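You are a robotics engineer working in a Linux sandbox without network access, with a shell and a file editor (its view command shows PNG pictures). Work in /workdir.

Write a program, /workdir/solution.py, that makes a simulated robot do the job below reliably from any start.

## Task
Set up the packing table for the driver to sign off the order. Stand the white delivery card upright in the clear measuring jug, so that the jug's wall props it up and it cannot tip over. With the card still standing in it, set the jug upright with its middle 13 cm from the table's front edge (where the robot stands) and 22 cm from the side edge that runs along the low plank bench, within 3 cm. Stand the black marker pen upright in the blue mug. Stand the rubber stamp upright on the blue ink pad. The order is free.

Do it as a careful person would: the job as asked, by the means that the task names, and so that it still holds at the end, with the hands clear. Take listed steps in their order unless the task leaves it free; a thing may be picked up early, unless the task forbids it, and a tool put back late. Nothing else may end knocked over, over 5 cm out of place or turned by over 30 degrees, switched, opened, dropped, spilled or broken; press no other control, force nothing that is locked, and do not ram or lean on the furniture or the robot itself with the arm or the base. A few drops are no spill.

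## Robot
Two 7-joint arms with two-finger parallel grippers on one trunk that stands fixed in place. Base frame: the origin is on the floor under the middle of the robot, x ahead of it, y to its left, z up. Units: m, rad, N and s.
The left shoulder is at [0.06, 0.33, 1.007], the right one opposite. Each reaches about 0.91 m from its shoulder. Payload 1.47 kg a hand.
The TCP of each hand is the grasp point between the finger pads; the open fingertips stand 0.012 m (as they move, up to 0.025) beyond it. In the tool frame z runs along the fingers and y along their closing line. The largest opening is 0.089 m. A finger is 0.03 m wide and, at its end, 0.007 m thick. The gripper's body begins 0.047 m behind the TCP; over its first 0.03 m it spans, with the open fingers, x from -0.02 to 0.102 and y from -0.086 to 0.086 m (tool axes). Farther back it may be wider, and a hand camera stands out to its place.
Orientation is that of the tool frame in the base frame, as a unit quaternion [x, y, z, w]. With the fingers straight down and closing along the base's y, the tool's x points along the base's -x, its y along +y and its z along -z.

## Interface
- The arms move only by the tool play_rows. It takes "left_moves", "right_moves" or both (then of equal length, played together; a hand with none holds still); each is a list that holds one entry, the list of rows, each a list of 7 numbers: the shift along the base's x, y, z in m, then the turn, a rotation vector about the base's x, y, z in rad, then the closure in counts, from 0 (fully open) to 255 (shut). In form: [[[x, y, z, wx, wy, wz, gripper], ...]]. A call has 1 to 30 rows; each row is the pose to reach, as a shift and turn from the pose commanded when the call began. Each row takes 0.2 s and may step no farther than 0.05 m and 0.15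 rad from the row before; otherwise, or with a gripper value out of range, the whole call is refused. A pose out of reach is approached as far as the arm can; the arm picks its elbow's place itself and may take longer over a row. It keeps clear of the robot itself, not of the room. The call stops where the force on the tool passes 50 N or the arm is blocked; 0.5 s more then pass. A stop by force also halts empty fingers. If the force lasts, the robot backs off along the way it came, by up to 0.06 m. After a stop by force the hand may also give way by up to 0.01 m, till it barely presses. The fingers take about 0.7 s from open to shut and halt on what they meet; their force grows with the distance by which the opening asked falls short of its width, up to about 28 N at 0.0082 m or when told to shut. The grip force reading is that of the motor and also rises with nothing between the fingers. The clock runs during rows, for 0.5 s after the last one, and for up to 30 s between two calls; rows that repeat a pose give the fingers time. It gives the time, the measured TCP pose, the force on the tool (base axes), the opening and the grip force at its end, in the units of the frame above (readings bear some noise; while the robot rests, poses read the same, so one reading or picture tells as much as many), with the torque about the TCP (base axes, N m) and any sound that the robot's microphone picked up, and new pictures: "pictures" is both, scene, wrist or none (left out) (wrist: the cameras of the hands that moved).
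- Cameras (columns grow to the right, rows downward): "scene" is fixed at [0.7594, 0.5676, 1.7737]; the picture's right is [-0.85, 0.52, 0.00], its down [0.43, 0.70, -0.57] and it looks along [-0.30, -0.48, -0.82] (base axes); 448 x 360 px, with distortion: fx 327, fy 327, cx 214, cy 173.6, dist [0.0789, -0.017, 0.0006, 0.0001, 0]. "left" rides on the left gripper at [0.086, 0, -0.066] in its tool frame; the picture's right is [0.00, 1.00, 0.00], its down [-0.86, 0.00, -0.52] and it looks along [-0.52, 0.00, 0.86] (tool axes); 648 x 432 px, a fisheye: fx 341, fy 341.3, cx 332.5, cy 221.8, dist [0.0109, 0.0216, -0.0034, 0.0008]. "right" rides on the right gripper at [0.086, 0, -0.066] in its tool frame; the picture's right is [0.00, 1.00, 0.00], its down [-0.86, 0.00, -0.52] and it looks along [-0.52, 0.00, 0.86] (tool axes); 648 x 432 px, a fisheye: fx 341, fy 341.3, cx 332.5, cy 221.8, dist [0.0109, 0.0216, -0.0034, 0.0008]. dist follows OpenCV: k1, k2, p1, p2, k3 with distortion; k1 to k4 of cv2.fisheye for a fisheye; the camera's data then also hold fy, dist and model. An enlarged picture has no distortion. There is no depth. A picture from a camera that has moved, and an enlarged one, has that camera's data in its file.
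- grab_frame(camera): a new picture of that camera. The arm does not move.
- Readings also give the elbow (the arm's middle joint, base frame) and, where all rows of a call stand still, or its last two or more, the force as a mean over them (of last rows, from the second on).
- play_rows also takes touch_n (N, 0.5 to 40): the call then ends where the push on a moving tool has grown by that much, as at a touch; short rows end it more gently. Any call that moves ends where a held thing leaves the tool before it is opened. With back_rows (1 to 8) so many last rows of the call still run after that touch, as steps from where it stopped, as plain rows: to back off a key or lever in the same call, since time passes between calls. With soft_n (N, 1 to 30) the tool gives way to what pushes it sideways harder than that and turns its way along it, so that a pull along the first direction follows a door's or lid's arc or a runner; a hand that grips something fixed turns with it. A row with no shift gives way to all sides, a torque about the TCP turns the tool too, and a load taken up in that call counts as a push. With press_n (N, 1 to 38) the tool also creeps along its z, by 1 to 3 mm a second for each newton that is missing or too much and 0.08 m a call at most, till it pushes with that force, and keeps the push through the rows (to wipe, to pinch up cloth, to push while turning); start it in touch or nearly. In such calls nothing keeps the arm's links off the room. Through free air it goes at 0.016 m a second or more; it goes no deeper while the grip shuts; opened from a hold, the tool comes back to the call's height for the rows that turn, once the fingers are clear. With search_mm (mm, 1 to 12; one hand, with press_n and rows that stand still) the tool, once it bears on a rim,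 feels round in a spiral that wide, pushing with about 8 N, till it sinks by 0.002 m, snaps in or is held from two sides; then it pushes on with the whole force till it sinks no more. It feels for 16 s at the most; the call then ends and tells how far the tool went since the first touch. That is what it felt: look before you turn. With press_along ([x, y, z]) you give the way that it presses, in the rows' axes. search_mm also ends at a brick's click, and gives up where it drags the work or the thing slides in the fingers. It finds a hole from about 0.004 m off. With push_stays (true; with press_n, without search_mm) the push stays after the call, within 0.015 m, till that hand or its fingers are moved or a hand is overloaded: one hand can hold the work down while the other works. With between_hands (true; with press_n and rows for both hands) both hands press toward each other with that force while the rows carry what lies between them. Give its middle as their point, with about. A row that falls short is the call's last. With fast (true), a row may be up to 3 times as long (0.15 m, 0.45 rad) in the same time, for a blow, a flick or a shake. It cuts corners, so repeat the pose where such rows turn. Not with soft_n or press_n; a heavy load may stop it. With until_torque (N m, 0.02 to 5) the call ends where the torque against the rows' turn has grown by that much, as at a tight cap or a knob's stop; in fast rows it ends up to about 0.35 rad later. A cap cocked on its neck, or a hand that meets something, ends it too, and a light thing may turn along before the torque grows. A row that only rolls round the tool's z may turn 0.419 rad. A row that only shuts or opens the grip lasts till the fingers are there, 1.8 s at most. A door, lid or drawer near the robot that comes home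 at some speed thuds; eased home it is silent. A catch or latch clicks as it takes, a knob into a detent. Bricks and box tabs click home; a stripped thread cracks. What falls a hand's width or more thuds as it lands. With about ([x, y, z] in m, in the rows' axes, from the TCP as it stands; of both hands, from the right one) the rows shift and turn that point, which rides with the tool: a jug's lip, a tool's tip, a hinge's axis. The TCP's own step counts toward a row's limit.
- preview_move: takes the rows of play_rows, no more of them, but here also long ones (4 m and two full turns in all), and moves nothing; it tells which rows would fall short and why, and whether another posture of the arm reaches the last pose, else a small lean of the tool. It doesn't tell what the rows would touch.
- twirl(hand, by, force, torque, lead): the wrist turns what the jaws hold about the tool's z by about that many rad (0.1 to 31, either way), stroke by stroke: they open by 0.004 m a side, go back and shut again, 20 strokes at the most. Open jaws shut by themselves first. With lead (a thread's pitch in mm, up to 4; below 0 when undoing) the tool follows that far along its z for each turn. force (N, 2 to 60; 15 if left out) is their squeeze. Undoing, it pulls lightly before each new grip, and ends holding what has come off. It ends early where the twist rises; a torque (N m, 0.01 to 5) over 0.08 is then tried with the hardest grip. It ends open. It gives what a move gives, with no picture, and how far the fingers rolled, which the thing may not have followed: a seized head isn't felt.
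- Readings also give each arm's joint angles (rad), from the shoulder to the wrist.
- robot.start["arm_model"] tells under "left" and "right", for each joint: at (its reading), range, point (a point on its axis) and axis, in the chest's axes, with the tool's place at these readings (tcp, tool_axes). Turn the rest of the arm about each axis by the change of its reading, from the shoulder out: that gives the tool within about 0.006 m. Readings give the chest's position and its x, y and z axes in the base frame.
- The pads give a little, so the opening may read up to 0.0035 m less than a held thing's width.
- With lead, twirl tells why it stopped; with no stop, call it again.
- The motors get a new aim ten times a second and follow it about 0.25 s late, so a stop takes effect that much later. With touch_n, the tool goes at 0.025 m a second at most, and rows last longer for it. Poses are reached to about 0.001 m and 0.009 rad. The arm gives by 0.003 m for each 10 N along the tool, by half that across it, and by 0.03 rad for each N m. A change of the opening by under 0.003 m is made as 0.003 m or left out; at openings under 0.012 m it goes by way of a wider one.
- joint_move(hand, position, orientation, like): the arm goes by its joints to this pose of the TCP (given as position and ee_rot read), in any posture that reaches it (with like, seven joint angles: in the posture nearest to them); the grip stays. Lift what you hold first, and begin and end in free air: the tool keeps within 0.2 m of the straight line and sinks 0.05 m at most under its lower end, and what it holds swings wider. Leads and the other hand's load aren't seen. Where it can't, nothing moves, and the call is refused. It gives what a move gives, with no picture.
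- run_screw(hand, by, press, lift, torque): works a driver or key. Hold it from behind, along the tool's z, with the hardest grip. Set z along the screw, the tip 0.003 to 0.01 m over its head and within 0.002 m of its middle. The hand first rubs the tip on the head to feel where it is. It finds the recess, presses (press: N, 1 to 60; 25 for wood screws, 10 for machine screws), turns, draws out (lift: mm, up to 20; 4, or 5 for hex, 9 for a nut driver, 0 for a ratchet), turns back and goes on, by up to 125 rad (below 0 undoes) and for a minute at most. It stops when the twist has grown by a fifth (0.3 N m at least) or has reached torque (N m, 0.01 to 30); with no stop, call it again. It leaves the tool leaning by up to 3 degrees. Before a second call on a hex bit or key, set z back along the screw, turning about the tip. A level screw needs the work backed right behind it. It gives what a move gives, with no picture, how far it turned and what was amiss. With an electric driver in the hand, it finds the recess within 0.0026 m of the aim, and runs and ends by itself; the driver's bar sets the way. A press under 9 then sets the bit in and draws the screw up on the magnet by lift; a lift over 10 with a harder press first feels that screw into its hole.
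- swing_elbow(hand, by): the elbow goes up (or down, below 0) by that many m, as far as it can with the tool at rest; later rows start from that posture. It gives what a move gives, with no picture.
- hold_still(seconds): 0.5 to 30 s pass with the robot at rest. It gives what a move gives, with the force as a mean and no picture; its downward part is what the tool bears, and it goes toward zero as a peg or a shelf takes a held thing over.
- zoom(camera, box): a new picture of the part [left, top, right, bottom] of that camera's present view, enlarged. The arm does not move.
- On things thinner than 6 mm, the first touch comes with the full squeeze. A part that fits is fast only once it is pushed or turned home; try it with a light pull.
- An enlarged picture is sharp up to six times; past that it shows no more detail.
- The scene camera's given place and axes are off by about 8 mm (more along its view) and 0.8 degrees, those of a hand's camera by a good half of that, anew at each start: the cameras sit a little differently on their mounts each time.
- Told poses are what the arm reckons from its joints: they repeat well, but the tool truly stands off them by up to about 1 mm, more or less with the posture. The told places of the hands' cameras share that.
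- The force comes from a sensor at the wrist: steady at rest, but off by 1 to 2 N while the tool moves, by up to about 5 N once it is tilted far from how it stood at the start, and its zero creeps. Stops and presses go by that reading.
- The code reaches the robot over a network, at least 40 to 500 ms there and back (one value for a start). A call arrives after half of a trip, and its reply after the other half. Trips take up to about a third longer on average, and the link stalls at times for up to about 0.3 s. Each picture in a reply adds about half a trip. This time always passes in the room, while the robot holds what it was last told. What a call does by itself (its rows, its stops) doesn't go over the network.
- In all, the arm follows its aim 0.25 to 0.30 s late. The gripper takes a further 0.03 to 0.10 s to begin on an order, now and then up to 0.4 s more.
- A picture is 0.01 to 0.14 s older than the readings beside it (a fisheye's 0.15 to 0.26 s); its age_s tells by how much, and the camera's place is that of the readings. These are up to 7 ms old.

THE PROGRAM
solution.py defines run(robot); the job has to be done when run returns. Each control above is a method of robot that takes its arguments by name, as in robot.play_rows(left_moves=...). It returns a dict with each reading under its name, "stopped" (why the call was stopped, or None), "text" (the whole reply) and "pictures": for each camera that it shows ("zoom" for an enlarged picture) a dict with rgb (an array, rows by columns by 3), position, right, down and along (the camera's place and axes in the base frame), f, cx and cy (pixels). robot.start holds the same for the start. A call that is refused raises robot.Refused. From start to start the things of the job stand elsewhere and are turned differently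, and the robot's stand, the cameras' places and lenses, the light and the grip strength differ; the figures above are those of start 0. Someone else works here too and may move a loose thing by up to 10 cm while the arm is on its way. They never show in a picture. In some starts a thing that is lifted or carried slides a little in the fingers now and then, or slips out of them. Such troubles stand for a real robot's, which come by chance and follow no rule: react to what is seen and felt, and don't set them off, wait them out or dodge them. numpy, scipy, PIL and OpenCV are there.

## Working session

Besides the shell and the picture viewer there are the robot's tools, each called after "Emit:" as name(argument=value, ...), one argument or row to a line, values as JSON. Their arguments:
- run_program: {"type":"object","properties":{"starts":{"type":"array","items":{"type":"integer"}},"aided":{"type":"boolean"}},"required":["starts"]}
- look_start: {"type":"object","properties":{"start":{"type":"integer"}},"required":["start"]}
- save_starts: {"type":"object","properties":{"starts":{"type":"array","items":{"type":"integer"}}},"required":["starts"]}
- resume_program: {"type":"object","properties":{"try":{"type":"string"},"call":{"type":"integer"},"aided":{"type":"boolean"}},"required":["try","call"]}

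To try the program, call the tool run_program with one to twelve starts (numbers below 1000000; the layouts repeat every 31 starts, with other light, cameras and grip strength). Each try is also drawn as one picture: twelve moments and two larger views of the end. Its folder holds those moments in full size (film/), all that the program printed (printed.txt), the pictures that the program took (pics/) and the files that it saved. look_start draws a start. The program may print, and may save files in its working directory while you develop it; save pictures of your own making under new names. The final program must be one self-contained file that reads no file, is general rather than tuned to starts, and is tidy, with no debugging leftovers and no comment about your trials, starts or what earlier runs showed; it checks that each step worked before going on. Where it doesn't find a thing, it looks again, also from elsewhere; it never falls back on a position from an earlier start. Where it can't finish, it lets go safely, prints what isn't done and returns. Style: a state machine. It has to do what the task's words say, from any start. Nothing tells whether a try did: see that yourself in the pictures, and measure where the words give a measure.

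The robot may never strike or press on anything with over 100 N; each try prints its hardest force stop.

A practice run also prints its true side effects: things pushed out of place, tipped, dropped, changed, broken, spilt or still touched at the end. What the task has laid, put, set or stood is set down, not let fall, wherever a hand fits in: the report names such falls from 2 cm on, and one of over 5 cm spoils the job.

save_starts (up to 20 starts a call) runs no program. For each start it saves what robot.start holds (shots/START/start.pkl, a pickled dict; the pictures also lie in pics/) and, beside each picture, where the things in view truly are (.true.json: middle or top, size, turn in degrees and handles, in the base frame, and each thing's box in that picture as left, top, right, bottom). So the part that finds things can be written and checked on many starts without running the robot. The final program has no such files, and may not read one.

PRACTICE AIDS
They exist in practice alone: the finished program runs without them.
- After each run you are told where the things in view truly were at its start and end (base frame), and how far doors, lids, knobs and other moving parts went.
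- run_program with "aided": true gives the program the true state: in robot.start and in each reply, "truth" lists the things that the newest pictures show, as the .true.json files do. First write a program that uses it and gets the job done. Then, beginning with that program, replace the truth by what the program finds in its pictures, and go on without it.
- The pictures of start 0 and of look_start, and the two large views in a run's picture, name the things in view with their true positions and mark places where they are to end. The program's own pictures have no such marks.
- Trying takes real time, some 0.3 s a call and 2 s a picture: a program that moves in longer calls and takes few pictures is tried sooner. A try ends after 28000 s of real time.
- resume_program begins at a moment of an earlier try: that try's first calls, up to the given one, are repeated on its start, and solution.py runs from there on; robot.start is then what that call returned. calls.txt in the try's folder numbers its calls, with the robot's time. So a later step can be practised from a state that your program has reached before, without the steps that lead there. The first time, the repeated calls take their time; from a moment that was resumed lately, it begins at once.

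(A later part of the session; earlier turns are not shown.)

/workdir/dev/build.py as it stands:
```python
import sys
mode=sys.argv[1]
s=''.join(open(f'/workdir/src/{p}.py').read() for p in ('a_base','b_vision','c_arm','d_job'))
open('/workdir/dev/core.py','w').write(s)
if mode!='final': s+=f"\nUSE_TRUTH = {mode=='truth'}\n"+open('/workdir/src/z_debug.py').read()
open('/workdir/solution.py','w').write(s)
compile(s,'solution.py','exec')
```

```bash
cd /workdir && sed -n 1,370p src/d_job.py
```

```text
# -------------------------------------------------------------------------------------------------------- room

# The solid parts of each thing as upright prisms: the two ends of a line in its frame, a radius and a height.
PRISMS = {
    "card": [((-0.035, 0), (0.035, 0), 0.044, 0.001)],
    "jug": [((0, 0), (0, 0), JUG_RIM, JUG_HEIGHT), ((JUG_RIM + 0.012, 0), (0.091, 0), 0.012, JUG_HEIGHT - 0.006)],
    "pen": [((-0.06, 0), (0.06, 0), 0.011, 0.011)],
    "mug": [((0, 0), (0, 0), MUG_RADIUS, MUG_HEIGHT), ((MUG_RADIUS + 0.008, 0), (0.07, 0), 0.008, MUG_HEIGHT - 0.005)],
    "stamp": [((0, 0), (0, 0), KNOB_RADIUS, KNOB_HEIGHT + KNOB_RADIUS), ((-0.02, 0), (0.02, 0), 0.019, STAMP_BLOCK[2])],
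    "pad": [((-0.025, 0), (0.025, 0), 0.04, 0.002), ((-0.025, 0.072), (0.025, 0.072), 0.04, 0.002)],
}
# Points on the things that get carried, and the least and greatest opening at which the fingers hold them.
BODIES = {
    "card": lattice([-CARD_LENGTH / 2, -CARD_WIDTH / 2, 0], [CARD_LENGTH / 2, CARD_WIDTH / 2, 0], 0.026),
    "jug": np.vstack([ring(JUG_BASE, 0), ring(JUG_RIM, JUG_HEIGHT / 2), ring(JUG_RIM, JUG_HEIGHT), [[0.1, 0, 0.04]]]),
    "pen": lattice([-PEN_LENGTH / 2, -0.007, -0.007], [PEN_LENGTH / 2, 0.007, 0.007], 0.025),
    "stamp": lattice([-0.031, -0.016, 0], [0.031, 0.016, STAMP_BLOCK[2]]),
}
GRIP_WIDTHS = {"card": (0.001, 0.005), "jug": (0.014, 0.028), "pen": (0.012, 0.024), "stamp": (0.024, 0.036)}

# How each thing is searched for: the reach of the search, the turns to try and the least agreement of a find.
SEARCHES = {
    "card": (0.012, range(0, 180, 15), 0.8),
    "jug": (0.005, [0], 0.4),
    "pen": (0.008, range(0, 360, 20), 0.6),
    "mug": (0.007, [0], 0.5),
    "stamp": (0.007, range(0, 360, 30), 0.45),
    "pad": (0.012, range(0, 180, 20), 0.62),
}
# The ways in which each thing can rest on the table; a fallen stamp lies on a side or on an end of its block.
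RESTS = {
    "card": [pose(UP * CARD_THICKNESS / 2)],
    "jug": [pose()],
    "pen": [pose(UP * PEN_RADIUS)],
    "mug": [pose()],
    "stamp": [pose(), pose([0, 0.039, 0.016], turn([pi / 2, 0, 0])), pose([-0.03, 0, 0.034], turn([0, 1.87, 0]))],
    "pad": [pose(UP * PAD_HEIGHT)],
}
# What stands in a vessel: the vessel, the height of its floor, the thing's length, the turns that put either of its
# ends down and the least agreement of a find.
STANDS = {
    "card": ("jug", JUG_FLOOR, CARD_LENGTH, [0], 0.5),
    "pen": ("mug", MUG_FLOOR, PEN_LENGTH, [0, pi], 0.42),
}


class Room:
    """Where the table and the things on it were last seen."""

    def __init__(self):
        self.table = None
        self.things = {}

    def on_table(self, x, y, angle=0.0, height=0.0):
        return shifted(self.table @ planar(x, y, angle), UP * height)

    def spot(self, place):
        """A place in the table's frame."""
        return placed(inv(self.table), place)

    def over_pad(self, places, inset=0.0):
        if "pad" not in self.things:
            return False
        offsets = np.abs(placed(inv(self.things["pad"]), places)[..., :2])
        return (offsets < np.array([PAD_LENGTH, PAD_WIDTH]) / 2 - inset).all(-1)

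    def find_table(self, views):
        """Fits the front edge and the edge along the bench. Returns whether they were seen."""
        if self.table is None:
            x, y = lattice([0.3, -0.85], [0.75, -0.35], 0.02).T[..., None]
            guesses = pose(UP * TABLE_HEIGHT) @ planar(x, y, np.linspace(-0.15, 0.15, 9))
        else:
            guesses = self.table @ planar(*lattice([-0.04, -0.04], [0.04, 0.04], 0.01).T, 0)
        table, score = fit("table", views, guesses, 0.012)
        if score > 0.5:
            self.table = table
        return score > 0.5

    def note(self, name, found, score, least):
        if score > least:
            self.things[name] = found
        return score > least

    def find(self, name, views, centre=None, radius=0.13):
        """Searches round a place, or all over the work area, for a thing at rest. Returns whether it was seen."""
        reach, turns, least = SEARCHES[name]
        area = WORK_AREA if centre is None else self.spot(centre)[:2] + [[-radius], [radius]]
        x, y = lattice(*area, 1.6 * reach).T[..., None]
        grounds = self.table @ planar(x, y, radians(turns))
        if name == "stamp":
            grounds[..., 2, 3] += PAD_HEIGHT * self.over_pad(grounds[..., :3, 3])
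        finds = [fit(name, views, grounds @ rest, reach) for rest in RESTS[name]]
        found = max(finds, key=lambda find: find[1] + 0.1 * find[0][2, 2])[0]
        spun = planar(*found[:2, 3], radians(range(0, 360, 6))) @ planar(*-found[:2, 3], 0) @ found
        return self.note(name, *fit(name, views, spun, 0.003), least)

    def find_near(self, name, views):
        """Refines the pose of a thing that should be where it was: on its ground, or in space if there are several
        views. Returns whether it was seen there."""
        before = self.things[name]
        guesses = [shifted(before, shift) for shift in lattice([-0.01, -0.01, 0], [0.01, 0.01, 0], 0.004)]
        planes = [np.roll(np.eye(3), axis, 1) for axis in range(3 if len(views) > 1 else 1)]
        return self.note(name, *fit(name, views, guesses, 0.004, planes, before), 0.8 * SEARCHES[name][2])

    def find_inside(self, name, views):
        """Searches for the card leaning in the jug or the pen in the mug. Returns whether it was seen there."""
        vessel, floor, length, ends, least = STANDS[name]
        guesses = [[leaning(self.things[vessel], offset, azimuth, lean, floor, length) @ planar(0, 0, end)
                    for offset in np.linspace(-0.024, 0.024, 7)]
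                   for azimuth, lean, end in product(radians(range(0, 360, 12)), radians(range(2, 33, 5)), ends)]
        found, score = fit(name, views, guesses, 0.005)
        within = norm(found[:2, 3] - self.things[vessel][:2, 3]) < 0.04
        return self.note(name, found, score * within, least)

    def table_gap(self, points):
        """The least distance of each set of points from the table, the stock on it and the crates on the bench."""
        x, y, z = np.moveaxis(placed(inv(self.table), points), -1, 0)
        top = np.maximum(-x, z)
        stock = np.maximum(STOCK_LINE - x, z - STOCK_HEIGHT)
        crates = np.maximum(np.maximum(-x, y), z - 0.12)
        return np.minimum(top, np.minimum(stock, crates)).min(-1)

    def things_gap(self, points, skip=(), hollow=None):
        """The least distance of each set of points from the things; the hollow one counts by its wall alone."""
        gap = np.ones(points.shape[:-2])
        for name, where in self.things.items():
            if name in skip:
                continue
            upright = where[2, 2] > 0.9
            local = placed(inv(where), points) if upright else points - where[:3, 3]
            for index, (start, end, radius, height) in enumerate(PRISMS[name] if upright else []):
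                span, offset = np.subtract(end, start), local[..., :2] - start
                along = np.clip(offset @ span / (span @ span + 1e-9), 0, 1)
                beside = norm(offset - along[..., None] * span, axis=-1) - radius
                if name == hollow and index == 0:
                    beside = np.abs(beside + 0.002) - 0.002
                gap = np.minimum(gap, np.maximum(beside, local[..., 2] - height).min(-1))
            if not upright:
                body = placed(where, BODIES[name][::3]) - where[:3, 3]
                gap = np.minimum(gap, norm(local[..., None, :] - body, axis=-1).min((-1, -2)) - 0.015)
        return gap

    def hand_gap(self, poses, opening, skip=(), hollow=None):
        """The clearance of the hand along each way; only its blades may come down to the table."""
        blades, rest = (placed(np.asarray(poses), part) for part in hand_points(opening))
        gap = self.things_gap(np.concatenate([blades, rest], -2), skip, hollow)
        return np.minimum(gap, self.table_gap(rest)).min(-1)


def best_plan(slack, gap, cost, least_gap=0.004):
    """The index of the plan with the most slack and clearance for its cost; None if no plan will do."""
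    merit = np.minimum(slack, 0.5) + 25 * np.minimum(gap, 0.025) - np.asarray(cost)
    merit[(slack < 0.1) | (gap < least_gap)] = -np.inf
    return int(merit.argmax()) if np.isfinite(merit).any() else None


def leaning(vessel, foot_offset, azimuth, lean, floor, length, spin=0.0):
    """The pose of a card or pen with its -x end on a vessel's floor, leaning toward the azimuth."""
    axes = turn(UP * azimuth) @ turn([0, lean - pi / 2, 0]) @ turn([spin, 0, 0])
    return pose(vessel[:3, 3] + foot_offset * heading(azimuth) + floor * UP + axes[:, 0] * length / 2, axes)


# --------------------------------------------------------------------------------------------------------- job

class State(Enum):
    SURVEY = auto()
    CHOOSE = auto()
    SLIDE_CARD = auto()
    PICK_CARD = auto()
    STAND_CARD = auto()
    PICK_JUG = auto()
    SET_JUG = auto()
    PICK_STAMP = auto()
    SET_STAMP = auto()
    RIGHT_STAMP = auto()
    PICK_PEN = auto()
    STAND_PEN = auto()
    CHECK = auto()
    RECOVER = auto()
    INSPECT = auto()
    FINISH = auto()


# The four parts of the job in the order of work: the state that begins each, and what it asks for.
TASKS = {
    "card": (State.SLIDE_CARD, "the delivery card standing in the jug"),
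    "jug": (State.PICK_JUG, "the jug at its place"),
    "stamp": (State.PICK_STAMP, "the stamp standing on the ink pad"),
    "pen": (State.PICK_PEN, "the marker pen standing in the mug"),
}
ATTEMPTS = 6
CARD_ANGLE, CARD_INSET = radians(-10), 0.021    # how the card is to lie over the front edge, in the table's frame
CARD_BITE = 0.021                               # how far the fingertips reach onto the card
PEN_BITE = 0.052                                # how far from the pen's middle they take hold of it


class Job:
    """The state machine. Each state is a method that returns the next state or raises a Setback."""

    def __init__(self, robot):
        self.robot = robot
        self.left, self.right = Arm(robot, "left"), Arm(robot, "right")
        self.left.other, self.right.other = self.right, self.left
        self.room = Room()
        self.task, self.arm, self.goal = None, self.right, None
        self.done, self.inspected, self.attempts = set(), set(), dict.fromkeys(TASKS, 0)
        self.sight = None            # the picture in which a thing was last located
        self.strokes = 0

    def run(self):
        state = State.SURVEY
        while state:
            try:
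                state = getattr(self, state.name.lower())()
            except (Setback, self.robot.Refused) as trouble:
                print(f"{state.name}: {trouble}")
                state = State.FINISH if state in (State.SURVEY, State.RECOVER) else State.RECOVER

    # ---- getting about

    def neighbour_gap(self, arm, points):
        """The least distance of each set of points from the other hand and what it holds."""
        other = arm.other
        spine = lattice([0.02, 0, -0.3], [0.02, 0, 0.1 if other.load else 0], 0.05)
        return norm(points[..., None, :] - placed(other.pose, spine), axis=-1).min((-1, -2)) - 0.08

    def travel(self, arm, goal):
        """Takes the hand to the goal, no higher than it takes to keep it and its load clear of everything.

        The way is straight for a load that has to stay level; otherwise it follows the joints.
        """
        level = arm.load in ("jug", "stamp") and (arm.pose @ arm.hold)[2, 2] > 0.9
        lifts = np.array(list(product([0, 0.025, 0.06, 0.12, 0.19], [0, 0.025, 0.06, 0.12])))
        ends = np.array([[shifted(arm.pose, UP * a), shifted(goal, UP * b)] for a, b in lifts])
        if level:
            ways = np.array([line(a, b, 14) for a, b in ends])
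        else:
            joints = arm.solve(ends)[0]
            ways = np.array([arm.forward(np.linspace(a, b, 14))[0] for a, b in joints])
            ways[:, 0], ways[:, -1] = ends[:, 0], ends[:, 1]
        hand = placed(ways, np.vstack(hand_points(arm.opening)))
        gap = np.min([self.room.things_gap(hand, [arm.load]), self.room.table_gap(hand),
                      self.neighbour_gap(arm, hand[..., ::4, :])], axis=(0, 2))
        if arm.load:
            load = placed(ways @ arm.hold, BODIES[arm.load])
            load_gap = np.minimum(self.room.things_gap(load, [arm.load]), self.room.table_gap(load)).min(1)
            gap = np.minimum(gap, load_gap * (3 if level else 1))
        index = best_plan(arm.slack(ways[:, 1:]) + 0.08, gap - 0.005, 1.5 * lifts.sum(1), least_gap=0.0)
        if index is None:
            raise Setback(f"no clear way for the {arm.side} hand")
        arm.move(*ways[index], goal, speed=0.6 if arm.load else 1.0)

    def park(self, arm):
        side = np.sign(arm.shoulder[1])
        goal = pose(arm.shoulder + [0.27, 0.1 * side, 0.14], aim(0.3 * side, 0.4))
        if norm(arm.pose[:3, 3] - goal[:3, 3]) > 0.02:
            self.travel(arm, goal)

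    def work_with(self, arm):
        self.arm = arm
        self.park(arm.other)

    def nearest_arm(self, *names):
        return min(self.left, self.right,
                   key=lambda arm: max(norm(self.room.things[name][:3, 3] - arm.shoulder) for name in names))

    # ---- looking

    def face(self, arm, target, distance, azimuths, slants, cost=0.0):
        """Points the hand's camera at a target, toward one of the azimuths and slanted from straight down."""
        options = list(product(azimuths, slants, [distance, distance + 0.05]))
        poses = []
        for azimuth, slant, length in options:
            axes = aim(azimuth, CAMERA_PITCH + slant - radians(8))
            poses.append([pose(target - length * aim(azimuth, slant)[:, 2] - axes @ CAMERA_PLACE, axes)])
        poses = np.array(poses)
        hand = placed(poses[:, 0], np.vstack(hand_points(arm.opening)))
        gap = np.min([self.room.things_gap(hand), self.room.table_gap(hand), self.neighbour_gap(arm, hand)], axis=0)
        costs = [0.25 * abs(azimuth - azimuths[0]) + 0.6 * abs(slant - slants[0]) + 2 * length
                 for azimuth, slant, length in options]
        index = best_plan(arm.slack(poses), gap - 0.02, costs)
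        if index is None:
            raise Setback(f"the {arm.side} camera cannot be brought into place")
        self.travel(arm, poses[index, 0])

    def look_down(self, arm, target, distance=0.28, swing=0.0, slant=0.0):
        """Brings the camera over a target, as nearly straight above it as the arm allows."""
        azimuth = bearing(target - arm.shoulder) + swing
        self.face(arm, target, distance, azimuth + radians([0, -25, 25, -50, 50]),
                  slant + radians([0, 10, 20, 30, 40]))

    def sweep(self, swing=0.0):
        """Pictures of the whole work area from both hands."""
        views = []
        for arm, places in ((self.right, (0.12, 0.37, 0.62)), (self.left, (0.68, 0.9, 1.1))):
            self.work_with(arm)
            if arm.load:
                continue
            arm.opening = OPEN
            for y, twist in zip(places, (-0.5, 0.0, 0.5)):
                self.look_down(arm, self.room.on_table(0.13, y)[:3, 3], 0.38, twist + swing)
                views.append(arm.view())
        return views

    def glimpses(self, name, arm=None):
        """Close pictures of the place where a thing was, each from another side."""
        target = placed(self.room.things[name], [0, 0, 0.06 if name in ("jug", "mug") else 0])
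        arm = arm or self.nearest_arm(name)
        self.work_with(arm)
        arm.opening = OPEN
        for swing, slant, distance in ((0, 0, 0.28), (0.8, 0.2, 0.34), (-0.8, 0.2, 0.34)):
            self.look_down(arm, target, distance, swing, slant)
            yield arm.view(target, 0.5 * distance)

    def locate(self, name, arm=None):
        """Finds a thing afresh: where it was, then from other sides, then all over the work area."""
        room = self.room
        for swing in (0.0, 0.4, None):
            if name in room.things:
                centre = room.things[name][:3, 3]
                for self.sight in self.glimpses(name, arm):
                    if room.find(name, [self.sight], centre):
                        return room.things[name]
                del room.things[name]
            if swing is not None:
                room.find(name, self.sweep(swing))
        raise Setback(f"the {name} is not to be seen")

    def confirm(self, name, view, tolerance=0.012):
        """Makes sure that a thing is still where it was seen. Returns its pose in this view."""
        room = self.room
        before = room.things[name]
        seen = room.find_near(name, [view])
        now, room.things[name] = room.things[name], before
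        if not seen or norm(now[:3, 3] - before[:3, 3]) > tolerance:
            raise Setback(f"the {name} is no longer where it was")
        return now

    def holds(self, task):
        """Looks whether a part of the job is as it should be."""
        room = self.room
        if task == "jug":
            return norm(room.spot(self.locate("jug")[:3, 3])[:2] - JUG_PLACE) < 0.015
        base = "pad" if task == "stamp" else STANDS[task][0]
        centre = self.locate(base)[:3, 3]
        for view in chain([self.sight], islice(self.glimpses(base), 1, None)):
            if task != "stamp" and room.find_inside(task, [view]):
                return True
            if task == "stamp" and room.find("stamp", [view], centre, 0.06):
                stamp = room.things["stamp"]
                if stamp[2, 2] > 0.9 and room.over_pad(placed(stamp, BODIES["stamp"]), -0.003).all():
                    return True
        return False

    # ---- taking and letting go

    def take(self, arm, name, approach, grasp, opening, check=True):
        """Comes in on the grasp with a light touch, looks once more and closes the fingers."""
        self.work_with(arm)
        arm.opening = opening
        self.travel(arm, approach)
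        arm.move(grasp, speed=0.3, touch_n=3.0)
        if check:
            self.confirm(name, arm.view())
        arm.grip(0.0)
        least, most = GRIP_WIDTHS[name]
        if not least < arm.width < most:
            arm.grip(opening)
            raise Setback(f"the fingers did not close on the {name}")
```

```bash
cd /workdir && sed -n 371,760p src/d_job.py
```

```text
        arm.load, arm.hold, arm.origin = name, inv(grasp) @ self.room.things.pop(name), arm.pose

    def let_go(self, arm, opening):
        name, arm.load = arm.load, None
        self.room.things[name] = arm.pose @ arm.hold
        arm.grip(opening)

    def withdraw(self, arm, distance=0.07):
        arm.glide(backed(arm.pose, distance), speed=0.5)

    def set_down(self, arm, goal):
        """Lowers the load onto its place by touch."""
        touched = arm.glide(shifted(goal, UP * 0.012), speed=0.3, touch_n=3.0) or arm.lower(0.03)
        if not touched or apart(arm.pose, goal)[0] > 0.02:
            raise Setback(f"the {arm.load} found no footing where it should")

    # ---- states

    def survey(self):
        """Finds the table, tunes the cameras on its top and finds the things."""
        room = self.room
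        views = [View(self.robot.start["pictures"][arm.side], arm) for arm in (self.left, self.right)]
        for arm in (self.right, self.left):
            if not room.find_table(views):
                arm.move(shifted(arm.pose, [0.08, 0.1 * np.sign(arm.shoulder[1]), 0]))
                views.append(arm.view())
        if not room.find_table(views):
            raise Setback("the table is not to be seen")
        above = self.sweep()
        calibrate(views + above, room.table)
        calibrate(views + above, room.table)
        room.find_table(above)
        for name in reversed(PRISMS):
            room.find(name, above)
        return State.CHOOSE

    def choose(self):
        """Begins the first part of the job that is neither done nor given up."""
        for self.task, (state, _) in TASKS.items():
            if self.task not in self.done and self.attempts[self.task] < ATTEMPTS:
                self.attempts[self.task] += 1
                self.strokes = 0
                return state
        self.task = None
        return State.INSPECT

    def slide_card(self):
        """One stroke with the fingertips: turns the card end-on to the front edge, or slides it part way over."""
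        arm, room = self.right, self.room
        if "jug" not in room.things:
            self.locate("jug")
        card = self.locate("card", arm)
        local = inv(room.table) @ card
        if abs(wrap(bearing(local[:3, 0]) - CARD_ANGLE)) > pi / 2:
            card = room.things["card"] = card @ planar(0, 0, pi)
            local = inv(room.table) @ card
        askew = abs(bearing(local[:3, 0]) - CARD_ANGLE) > radians(13)
        if not askew and abs(local[0, 3] - CARD_INSET) < 0.008 and self.card_grasp(card) is not None:
            return State.PICK_CARD
        self.strokes += 1
        if self.strokes > 6:
            raise Setback("the card does not follow the fingers")
        opening, start, goal = self.card_stroke(card, askew)
        arm.opening = opening
        self.travel(arm, shifted(start, UP * 0.05))
        arm.move(shifted(start, UP * 0.008), speed=0.3, touch_n=3.0)
        if not arm.lower(0.02):
            raise Setback("the fingertips did not reach the card")
        card = self.confirm("card", arm.view())
        room.table[2, 3] += arm.pose[2, 3] - start[2, 3] - 0.0005
        press = dict(press_n=9.0, press_along=[0, 0, -1])
        arm.play([arm.pose] * 5, **press)
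        motion = goal @ inv(card)
        motion[2, 3] = 0
        arm.glide(*[step @ inv(card) @ arm.pose for step in line(card, motion @ card, 5)[1:]], speed=0.2, settle=5,
                  **press)
        room.things["card"] = goal
        arm.glide(shifted(arm.pose, UP * 0.05), speed=0.4)
        return State.SLIDE_CARD

    def card_stroke(self, card, askew):
        """The opening and the tool pose for a stroke on the card, and the card's pose after it."""
        arm, room = self.right, self.room
        angle = bearing((inv(room.table) @ card)[:3, 0])
        places = room.spot(arm.shoulder)[1] + np.array([0.08, 0.05, 0.11, 0.02, 0.14, 0.17])
        out = (0.04, 0.025, CARD_INSET, angle, [0, pi, pi / 2, -pi / 2])
        turning = (OPEN, 0.0, 0.08, CARD_ANGLE, [pi / 2, -pi / 2])
        dragging = (0.03, 0.0, 0.08, angle, radians(np.arange(0, 360, 45)))
        for opening, offset, inset, final, sides in ([turning, dragging] if askew else [out, dragging]):
            ways, sweeps, goals, costs = [], [], [], []
            for (rank, y), side, tilt in product(enumerate(places), sides, [0.0, 0.35]):
                goal = room.on_table(inset, y, final, CARD_THICKNESS / 2)
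                axes = aim(side, tilt)
                corner = axes @ [-0.015 * (tilt > 0), 0, tip_length(opening)]
                touch = pose([offset, 0, CARD_THICKNESS / 2] - corner, axes)
                steps = np.array(line(card, goal, 6))
                length, twist = apart(card, goal)
                ways.append([shifted(steps[0] @ touch, UP * 0.05), *(steps @ touch)])
                sweeps.append(placed(steps[1:], BODIES["card"]))
                goals.append(goal)
                costs.append(0.03 * rank + tilt + 0.2 * abs(np.sin(side)) + 4 * max(0, 0.1 * twist - length)
                             + (length if final == angle else 0))
            gap = np.minimum(room.hand_gap(ways, opening, ["card"]),
                             room.things_gap(np.array(sweeps), ["card"]).min(1) + 0.01)
            index = best_plan(arm.slack(ways), gap, costs)
            if index is not None:
                return opening, ways[index][1], goals[index]
        raise Setback("no room to slide the card")

    def card_grasp(self, card):
        """A level grasp on the card's overhanging end from which it can also be stood in the jug."""
        arm, room = self.right, self.room
        grasps, ways, costs = [], [], []
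        for slant, offset in product(radians([20, 30, 40]), [0.0, 0.012]):
            fingers, camera = heading(-slant), heading(-slant - pi / 2)
            tips = np.array([CARD_BITE - CARD_LENGTH / 2, -offset, 0.0005])
            local = pose(tips - tip_length(0) * fingers, np.column_stack([camera, np.cross(fingers, camera), fingers]))
            for goal, cost in self.card_stands(arm, inv(local)):
                grasps.append([shifted(card @ local, -0.055 * card[:3, 0]), card @ local])
                ways.append([shifted(goal, UP * JUG_HEIGHT * 1.1), goal])
                costs.append(cost + 0.3 * abs(slant - radians(25)))
        blades = placed(np.array(grasps)[:, 1], hand_points(0.0)[0])
        gap = np.min([room.hand_gap(grasps, 0.035, ["card"]), room.table_gap(blades) + 0.01,
                      room.hand_gap(ways, 0.012, ["card"], "jug") + 0.005], axis=0)
        index = best_plan(np.minimum(arm.slack(grasps), arm.slack(ways)), gap, costs, 0.007)
        return None if index is None else grasps[index]

    def card_stands(self, arm, hold):
        """Tool poses that stand the held card in the jug, just off its middle and leaning outward, with costs."""
        jug = self.room.things["jug"]
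        outward = bearing(jug[:3, 3] - arm.shoulder)
        for swing, side in product(radians(np.arange(-75, 76, 15)), [1, -1]):
            lean = leaning(jug, 0.009, outward + swing + side * pi / 2, radians(4), JUG_FLOOR, CARD_LENGTH)
            goals = [lean @ pose(axes=turn(flip)) @ inv(hold) for flip in ([0, 0, pi], [0, pi, 0])]
            yield max(goals, key=lambda goal: goal[:3, 2] @ heading(outward + swing)), 0.2 * abs(swing)

    def pick_card(self):
        """Takes the card by its faces and lifts it in over the table."""
        arm = self.right
        approach, grasp = self.card_grasp(self.room.things["card"])
        self.take(arm, "card", approach, grasp, 0.035, check=False)
        inward = 0.06 * self.room.table[:3, 0]
        arm.move(shifted(arm.pose, UP * 0.012), shifted(arm.pose, UP * 0.07 + inward / 2), speed=0.4)
        return State.STAND_CARD

    def insert(self, vessel, stands, height, opening):
        """Lowers the held thing into a vessel while the other hand's camera watches both, and lets go."""
        arm, room = self.arm, self.room
        name = arm.load
        goal, rise = None, height + 0.02
        for _ in range(5):
            goals, costs = zip(*stands(arm, arm.hold))
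            ways = [[shifted(goal, UP * rise), goal] for goal in goals]
            costs = np.add(costs, [0 if goal is None else apart(goal, option)[1] for option in goals])
            index = best_plan(arm.slack(ways), room.hand_gap(ways, opening, hollow=vessel) + 0.005, costs)
            if index is None:
                raise Setback(f"the {name} cannot be brought into the {vessel}")
            above, goal = ways[index]
            if apart(arm.pose, above)[0] < 0.004 and apart(arm.pose, above)[1] < 0.04:
                arm.move(shifted(goal, UP * (height - 0.035)), speed=0.3, touch_n=2.0)
                if self.watch(arm, vessel, move=False) < 0.007:
                    break
                arm.move(above, speed=0.4)
            else:
                self.travel(arm, above)
                self.watch(arm, vessel)
        else:
            raise Setback(f"the {name} does not line up with the {vessel}")
        self.set_down(arm, goal)
        self.let_go(arm, opening)
        arm.glide(backed(arm.pose, 0.035), shifted(backed(arm.pose, 0.045), UP * 0.05), speed=0.3)
        return State.CHECK

    def watch(self, arm, vessel, move=True):
        """Measures with the other hand's camera how the load sits in the fingers and where the vessel stands.
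        Returns the larger change."""
        room, watcher = self.room, arm.other
        before = room.things[vessel][:3, 3]
        target = ((arm.pose @ arm.hold)[:3, 3] + before + 0.06 * UP) / 2
        across = bearing(arm.pose[:3, 1] * np.sign(arm.pose[:3, 1] @ (target - watcher.shoulder)))
        watcher.opening = OPEN
        for swing, slant, distance in ((0, 50, 0.3), (25, 40, 0.36), (-25, 40, 0.36)):
            if move or swing:
                self.face(watcher, target, distance, across + radians(swing + np.array([0, -20, 20, -40, 40])),
                          radians([slant, slant - 10, slant + 10]))
            views = [watcher.view(target, 0.57 * distance)]
            slid = arm.find_load(views)
            if slid is not None and room.find(vessel, views, before):
                return max(slid, norm(room.things[vessel][:3, 3] - before))
        raise Setback(f"the {arm.load} or the {vessel} is not to be seen")

    def stand_card(self):
        return self.insert("jug", self.card_stands, JUG_HEIGHT, 0.012)

    def pick_jug(self):
        """Takes the jug by its handle."""
        arm, room = self.right, self.room
        jug = self.locate("jug", arm)
        ways, costs = [], []
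        for tilt, roll, (goal, cost) in product(radians([0, 15, 30, 45, 60]), [0, pi], list(self.jug_places(jug))):
            local = pose(JUG_HANDLE, aim(pi, tilt, roll))
            ways.append([backed(jug @ local, 0.06), *(np.array(line(jug, goal, 4)) @ local),
                         backed(goal @ local, 0.06)])
            costs.append(cost + 0.3 * abs(tilt - radians(35)) + 0.1 * roll)
        index = best_plan(arm.slack(ways), room.hand_gap(ways, 0.055, ["jug", "card"]), costs)
        if index is None:
            raise Setback("the jug's handle is out of reach")
        self.take(arm, "jug", *ways[index][:2], 0.055)
        room.things.pop("card", None)
        self.goal = ways[index][-2] @ arm.hold
        return State.SET_JUG

    def jug_places(self, jug):
        """Poses of the jug at its place with its handle turned in steps, with costs."""
        angle = bearing((inv(self.room.table) @ jug)[:3, 0])
        for twist in radians(np.arange(-90, 91, 15)):
            yield self.room.on_table(*JUG_PLACE, angle + twist) @ pose([-0.005, 0, 0]), 0.15 * abs(twist)

    def put(self, opening, base=None):
        """Carries the load to its goal, allows for how it has slid in the fingers and sets it down."""
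        arm = self.arm
        arm.move(shifted(arm.pose, UP * 0.012), speed=0.2)
        self.travel(arm, shifted(self.goal, UP * 0.014) @ inv(arm.hold))
        view = arm.view()
        if base:
            self.confirm(base, view, 0.008)
        arm.find_load([view])
        self.set_down(arm, self.goal @ inv(arm.hold))
        self.let_go(arm, opening)
        self.withdraw(arm)

    def set_jug(self):
        self.put(0.055)
        return State.CHECK

    def pick_stamp(self):
        """Takes the standing stamp by its knob."""
        room = self.room
        pad = self.locate("pad")
        stamp = self.locate("stamp")
        if stamp[2, 2] < 0.9:
            return State.RIGHT_STAMP
        arm = self.nearest_arm("stamp", "pad")
        ways, costs = [], []
        for side, tilt, twist in product(radians(range(0, 360, 30)), radians([0, 20, 40]), [0, pi]):
            local = backed(pose(KNOB_HEIGHT * UP, aim(side, tilt)), 0.004)
            goal = pad @ planar(0, 0, twist)
            ways.append([backed(stamp @ local, 0.06), *(np.array(line(stamp, goal, 4)) @ local),
                         backed(goal @ local, 0.06)])
            costs.append(0.3 * tilt + 0.1 * apart(stamp, goal)[1] + 0.25 * abs(np.sin(side)))
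        ways = np.array(ways)
        index = best_plan(arm.slack(ways), room.hand_gap(ways[:, [0, 1, -2, -1]], 0.055, ["stamp"]), costs)
        if index is None:
            raise Setback("the stamp's knob is out of reach")
        self.take(arm, "stamp", *ways[index][:2], 0.055)
        self.goal = ways[index][-2] @ arm.hold
        return State.SET_STAMP

    def set_stamp(self):
        self.put(0.055, "pad")
        return State.CHECK

    def right_stamp(self):
        """Takes the fallen stamp by its knob, with the fingers slanted along it, and stands it on a free place."""
        room = self.room
        views = list(self.glimpses("stamp"))
        if not (room.find("stamp", views, room.things["stamp"][:3, 3], 0.06) and room.find_near("stamp", views)):
            raise Setback("the fallen stamp cannot be made out")
        stamp, arm = room.things["stamp"], self.nearest_arm("stamp")
        knob = placed(stamp, KNOB_HEIGHT * UP)
        blades = np.vstack([hand_points(opening)[0] for opening in (0.055, 2 * KNOB_RADIUS)])
        places = lattice([0.06, -0.15], [0.18, 0.15], 0.06) + [0, room.spot(arm.shoulder)[1]]
        plans = []
        for tilt, roll in product(radians([0, 15, 30, 45]), [0, pi]):
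            grasp = backed(pose(knob, aim(bearing(stamp[:3, 2]) + pi, tilt, roll)), 0.004)
            grasp = shifted(grasp, UP * max(0, knob[2] - KNOB_RADIUS + 0.002 - placed(grasp, blades)[:, 2].min()))
            local, pick = inv(stamp) @ grasp, [backed(grasp, 0.06), grasp]
            goals = np.array([room.on_table(x, y, radians(angle) - bearing(local[:3, 2]))
                              for (x, y), angle in product(places, range(-60, 61, 20))])
            ways = [[goal @ local, backed(goal @ local, 0.06)] for goal in goals]
            slack = np.minimum(arm.slack([pick]), arm.slack(ways))
            gap = np.minimum(room.hand_gap([pick], 0.055, ["stamp"]), room.hand_gap(ways, 0.055, ["stamp"]))
            gap = np.minimum(gap, room.things_gap(placed(goals, ring(0.04, 0)), ["stamp"]))
            plans += [(a, b, norm(goal[:3, 3] - knob) - 0.3 * tilt, pick, goal) for a, b, goal in zip(slack, gap, goals)]
        index = best_plan(*np.array([plan[:3] for plan in plans]).T)
        if index is None:
            raise Setback("the fallen stamp is out of reach")
        pick, self.goal = plans[index][3:]
        self.take(arm, "stamp", *pick, 0.055)
        self.put(0.055)
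        return State.PICK_STAMP

    def pen_stands(self, arm, hold):
        """Tool poses that stand the held pen in the mug, just off its middle and leaning outward, with costs."""
        mug = self.room.things["mug"]
        outward = bearing(mug[:3, 3] - arm.shoulder)
        cap_down = placed(inv(hold), [0, 0, 0])[0] < 0
        for swing in radians(np.arange(-100, 101, 20)):
            lean = leaning(mug, 0.004, outward + swing, radians(6), MUG_FLOOR, PEN_LENGTH)
            goals = [lean @ pose(axes=turn([spin, 0, 0]) @ turn(UP * pi * cap_down)) @ inv(hold) for spin in (0, pi)]
            yield max(goals, key=lambda goal: goal[:3, 2] @ heading(outward + swing)), 0.3 * abs(swing)

    def pick_pen(self):
        """Takes the pen near one end with the fingers slanted along it, so that they slant the other way at the mug."""
        room = self.room
        self.locate("mug")
        pen = self.locate("pen")
        plans = []
        for arm, end, tilt in product([self.left, self.right], [0, pi], radians([25, 15, 5])):
            axes = aim(end + pi, tilt, pi)
            corner = heading(end) * PEN_BITE + UP * (0.0015 - PEN_RADIUS)
            local = pose(corner - axes @ [0.015, 0, tip_length(2 * PEN_RADIUS)], axes)
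            goals, costs = zip(*self.pen_stands(arm, inv(local)))
            ways = [[shifted(goal, UP * (MUG_HEIGHT + 0.02)), goal] for goal in goals]
            grasp = [[shifted(pen @ local, UP * 0.05), pen @ local]]
            slack = np.minimum(arm.slack(grasp), arm.slack(ways))
            gap = np.minimum(room.hand_gap(grasp, 0.045, ["pen"]), room.hand_gap(ways, 0.04, ["pen"], "mug"))
            extra = 0.05 * end + 0.5 * (radians(25) - tilt) + 0.3 * (arm is not self.nearest_arm("mug"))
            plans += [(a, b, c + extra, arm, grasp[0]) for a, b, c in zip(slack, gap, costs)]
        index = best_plan(*np.array([plan[:3] for plan in plans]).T)
        if index is None:
            raise Setback("the pen is out of reach")
        arm, grasp = plans[index][3:]
        self.take(arm, "pen", *grasp, 0.045)
        arm.move(shifted(arm.pose, UP * 0.025), speed=0.3)
        return State.STAND_PEN

    def stand_pen(self):
        return self.insert("mug", self.pen_stands, MUG_HEIGHT, 0.04)

    def check(self):
        if not self.holds(self.task):
            raise Setback(f"not seen: {TASKS[self.task][1]}")
        self.done.add(self.task)
        return State.CHOOSE

    def recover(self):
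        """Puts back whatever a hand still holds and draws the hands clear."""
        for arm in (self.arm, self.arm.other):
            if arm.load:
                arm.glide(shifted(arm.pose, UP * 0.1), speed=0.4)
                self.travel(arm, shifted(arm.origin, UP * 0.03))
                arm.lower(0.035)
                self.let_go(arm, arm.width + 0.03)
            if arm is self.arm:
                arm.grip(max(arm.opening, 0.035))
                self.withdraw(arm)
        return State.CHOOSE

    def inspect(self):
        """Looks at each finished part once more, and takes up again what has not lasted."""
        for task in [task for task in TASKS if task in self.done - self.inspected]:
            self.done.remove(task)
            if not self.holds(task):
                raise Setback(f"no longer seen: {TASKS[task][1]}")
            self.done.add(task)
            self.inspected.add(task)
        return State.FINISH

    def finish(self):
        self.park(self.left)
        self.park(self.right)
        for name, (_, wanted) in TASKS.items():
            if name not in self.done:
                print("Not done:", wanted)


def run(robot):
    Job(robot).run()
```

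```bash
cd /workdir && python3 dev/build.py debug && wc -l solution.py && ls runs
```

```text
1340 solution.py
003_start1
004_start1
005_start1
006_start0
006_start2
006_start3
006_start4
006_start5
006_start6
007_start4
008_start2
009_start10
009_start11
009_start12
009_start7
009_start8
009_start9
```

Emit:
run_program(
  starts=[3,9],
  aided=true,
)

```text
start 3: the program ran to its end; ended at 381 s after 159 calls; force stops 0; side effects: none; picture: runs/010_start3/film.png
truly, at the start (base frame, m): delivery card middle [0.656, -0.33, 0.821], turned -88.0 degrees; measuring jug middle [0.708, -0.098, 0.892], turned -90.0 degrees; packing table front top [0.685, 0.1, 0.82], turned -90.0 degrees; marker pen middle [0.703, 0.063, 0.829], turned 5.0 degrees; mug middle [0.722, 0.162, 0.867], turned -27.0 degrees; rubber stamp middle [0.643, 0.278, 0.859], turned -149.0 degrees; ink pad top [0.683, 0.41, 0.834], turned -77.0 degrees
truly, at the end (base frame, m): delivery card middle [0.685, -0.443, 0.884], turned 98.0 degrees; measuring jug middle [0.678, -0.437, 0.892], turned -105.0 degrees; packing table front top [0.685, 0.1, 0.82], turned -90.0 degrees; marker pen middle [0.706, 0.167, 0.895], turned -95.0 degrees; mug middle [0.722, 0.162, 0.867], turned -27.0 degrees; rubber stamp middle [0.682, 0.409, 0.873], turned -77.0 degrees; ink pad top [0.683, 0.41, 0.834], turned -77.0 degrees
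truly, parts that move: green stapler cover turns from 4 (shut) to 125 (open) degrees: 4.5 at the start, 4.5 to 4.5 on the way, 4.5 at the end; green stapler magazine turns from 14 (shut) to 0 (open) degrees: 14 at the start, 14 to 14 on the way, 14 at the end; black stapler magazine turns from 14 (shut) to 0 (open) degrees: 14 at the start, 14 to 14 on the way, 14 at the end; staple drawer slides from 0 (shut) to 300 (open) mm: 0 at the start, 0 to 0 on the way, 0 at the end; black stapler cover turns from 4 (shut) to 125 (open) degrees: 4.5 at the start, 4.5 to 4.5 on the way, 4.5 at the end
STAND_PEN: the pen slipped out of the fingers

start 9: the program ran to its end; ended at 458 s after 191 calls; force stops 0; side effects: none; picture: runs/010_start9/film.png
truly, at the start (base frame, m): delivery card middle [0.601, -0.147, 0.821], turned 15.0 degrees; measuring jug middle [0.636, 0.008, 0.892], turned -90.0 degrees; packing table front top [0.635, 0.15, 0.82], turned -90.0 degrees; marker pen middle [0.54, 0.108, 0.829], turned -86.0 degrees; mug middle [0.688, 0.18, 0.867], turned 0.0 degrees; rubber stamp middle [0.598, 0.48, 0.859], turned 1.0 degrees; ink pad top [0.682, 0.369, 0.834], turned 97.0 degrees
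truly, at the end (base frame, m): delivery card middle [0.642, -0.394, 0.885], turned 122.0 degrees; measuring jug middle [0.63, -0.389, 0.892], turned -90.0 degrees; packing table front top [0.635, 0.15, 0.82], turned -90.0 degrees; marker pen middle [0.683, 0.162, 0.894], turned -48.0 degrees; mug middle [0.688, 0.18, 0.867], turned 0.0 degrees; rubber stamp middle [0.683, 0.364, 0.873], turned -81.0 degrees; ink pad top [0.682, 0.369, 0.834], turned 97.0 degrees
truly, parts that move: green stapler cover turns from 4 (shut) to 125 (open) degrees: 4.5 at the start, 4.5 to 4.5 on the way, 4.5 at the end; green stapler magazine turns from 14 (shut) to 0 (open) degrees: 14 at the start, 14 to 14 on the way, 14 at the end; black stapler magazine turns from 14 (shut) to 0 (open) degrees: 14 at the start, 14 to 14 on the way, 14 at the end; staple drawer slides from 0 (shut) to 300 (open) mm: 0 at the start, 0 to 0 on the way, 0 at the end; black stapler cover turns from 4 (shut) to 125 (open) degrees: 4.5 at the start, 4.5 to 4.5 on the way, 4.5 at the end; orange stapler cover turns from 4 (shut) to 125 (open) degrees: 4.4 at the start, 4.4 to 4.4 on the way, 4.4 at the end
STAND_CARD: the card slipped out of the fingers
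PICK_PEN: the pen slipped out of the fingers
```

```bash
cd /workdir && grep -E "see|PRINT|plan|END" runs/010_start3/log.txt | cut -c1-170
```

```text
   see find_table table True s 0.90 err [-4 -8  0] yaw 0 up 1.00 0s
   see find_table table True s 0.90 err [-4 -8  0] yaw 0 up 1.00 0s
   see find_table table True s 0.90 err [-4 -8  0] yaw 0 up 1.00 0s
   see find_table table True s 0.93 err [0 1 0] yaw -0 up 1.00 1s
   see find pad True s 0.87 err [ 2 -2  0] yaw 0 up 1.00 1s
   see find stamp True s 0.76 err [ 0 -3  0] yaw -1 up 1.00 7s
   see find mug True s 0.72 err [ 0 -3  0] yaw 1 up 1.00 0s
   see find pen True s 0.76 err [-2  0  0] yaw -1 up 1.00 2s
   see find jug True s 0.79 err [-1 -1  0] yaw 1 up 1.00 2s
   see find card True s 0.99 err [-2  1  0] yaw 2 up 1.00 1s
   see find card True s 1.00 err [-2 -2  0] yaw 0 up 1.00 0s
   plan card_stroke 4 of 24 slack 0.87 gap 0.023 cost 0.55
   see find_near card True s 1.00 err [-2 -1  0] yaw 0 up 1.00 0s
   see find card True s 1.00 err [-2 -1  0] yaw -0 up 1.00 0s
   plan card_stroke 0 of 48 slack 0.85 gap 0.044 cost 0.06
   see find_near card True s 0.97 err [-3 -2  0] yaw 1 up 1.00 0s
   see find card True s 1.00 err [-2 -1  1] yaw 0 up 1.00 0s
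   plan card_grasp 77 of 132 slack 0.48 gap 0.008 cost 0.03
   plan card_grasp 77 of 132 slack 0.48 gap 0.008 cost 0.03
   plan insert 11 of 22 slack 0.48 gap 0.008 cost 0.00
   see find_load card 0.0041 s 0.45 err [-1 -1  0] yaw 12 up 0.06 0s
   see find jug True s 0.66 err [-1  0  1] yaw 0 up 1.00 0s
   plan insert 11 of 22 slack 0.47 gap 0.009 cost 0.01
   see find_load card 0.0024 s 0.39 err [ 0 -1  2] yaw -4 up 0.07 0s
   see find jug True s 0.64 err [-1  0  1] yaw 0 up 1.00 0s
   see find jug True s 0.79 err [-2 -2  1] yaw -0 up 1.00 0s
   see find_inside card True s 0.64 err [-1 -2  3] yaw -0 up 0.21 0s
   see find jug True s 0.80 err [-2 -2  1] yaw 0 up 1.00 0s
   plan pick_jug 57 of 130 slack 0.54 gap 0.063 cost 0.07
   see find_near jug True s 0.82 err [ 1 -1  1] yaw -0 up 1.00 0s
   see find_load jug 0.0254 s 0.49 err [-1 -3 -3] yaw 0 up 1.00 0s
   see find jug True s 0.73 err [-3 -1  1] yaw -1 up 1.00 0s
   see find pad True s 0.99 err [-2 -2  1] yaw 0 up 1.00 0s
   see find stamp True s 0.75 err [-1 -1  1] yaw 0 up 1.00 1s
   plan pick_stamp 0 of 72 slack 0.55 gap 0.019 cost 0.13
   see find_near stamp True s 0.72 err [ 0 -1  1] yaw -0 up 1.00 0s
   see find_near pad True s 0.86 err [-1 -1  1] yaw 1 up 1.00 0s
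   see find_load stamp 0.003 s 0.57 err [1 0 2] yaw 1 up 1.00 0s
   see find pad True s 0.99 err [-2 -2  1] yaw 0 up 1.00 0s
   see find stamp True s 0.74 err [ 0 -4  1] yaw -0 up 1.00 0s
   see find mug True s 0.81 err [ 0 -3  1] yaw 0 up 1.00 0s
   see find pen True s 0.95 err [-3  0  1] yaw -0 up 1.00 0s
   plan pick_pen 36 of 132 slack 0.49 gap 0.006 cost 0.37
   see find_near pen True s 0.62 err [-4  0  1] yaw -2 up 1.00 0s
   plan insert 3 of 11 slack 0.71 gap 0.011 cost 0.21
PRINT STAND_PEN: the pen slipped out of the fingers
   see find mug True s 0.81 err [ 0 -2  1] yaw 1 up 1.00 0s
   see find pen True s 0.88 err [-2  0  1] yaw -0 up 1.00 2s
   see find pen True s 0.95 err [-2  0  1] yaw -0 up 1.00 0s
   plan pick_pen 36 of 132 slack 0.45 gap 0.006 cost 0.37
   see find_near pen True s 0.69 err [-2  0  1] yaw -1 up 1.00 0s
   plan insert 3 of 11 slack 0.71 gap 0.011 cost 0.21
   see find_load pen 0.0074 s 0.95 err [ 0 -2  0] yaw -4 up 0.06 0s
   see find mug True s 0.79 err [0 0 1] yaw 9 up 1.00 0s
   plan insert 3 of 11 slack 0.69 gap 0.014 cost 0.25
   see find_load pen 0.0 s 0.97 err [ 0 -2  0] yaw -2 up 0.11 0s
   see find mug True s 0.80 err [-1 -1  1] yaw 9 up 1.00 0s
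   plan insert 3 of 11 slack 0.69 gap 0.014 cost 0.21
   see find_load pen 0.0019 s 0.87 err [ 0 -2 -1] yaw -2 up 0.09 0s
   see find mug True s 0.79 err [ 0 -1  1] yaw 8 up 1.00 0s
   see find mug True s 0.81 err [ 0 -2  1] yaw 1 up 1.00 0s
   see find_inside pen False s 0.36 err [ 48 -23  -6] yaw -107 up 0.45 0s
   see find_inside pen True s 0.65 err [4 1 1] yaw 134 up 0.12 0s
   see find jug True s 0.72 err [-3 -1  1] yaw -0 up 1.00 0s
   see find_inside card True s 0.72 err [-2 -1  2] yaw -0 up 0.29 0s
   see find jug True s 0.73 err [-3 -1  1] yaw -1 up 1.00 0s
   see find pad True s 0.99 err [-2 -2  1] yaw 0 up 1.00 0s
   see find stamp True s 0.73 err [ 0 -4  1] yaw 0 up 1.00 0s
   see find mug True s 0.81 err [ 0 -2  1] yaw 1 up 1.00 0s
   see find_inside pen True s 0.43 err [ -6 -15   1] yaw 169 up 0.03 0s
END {'card': ([0.685, -0.443, 0.884], 98.0, 71), 'jug': ([0.678, -0.437, 0.892], -105.0, 0), 'table': ([0.685, 0.1, 0.82], -90.0, None), 'pen': ([0.706, 0.167, 0.895], -9
```

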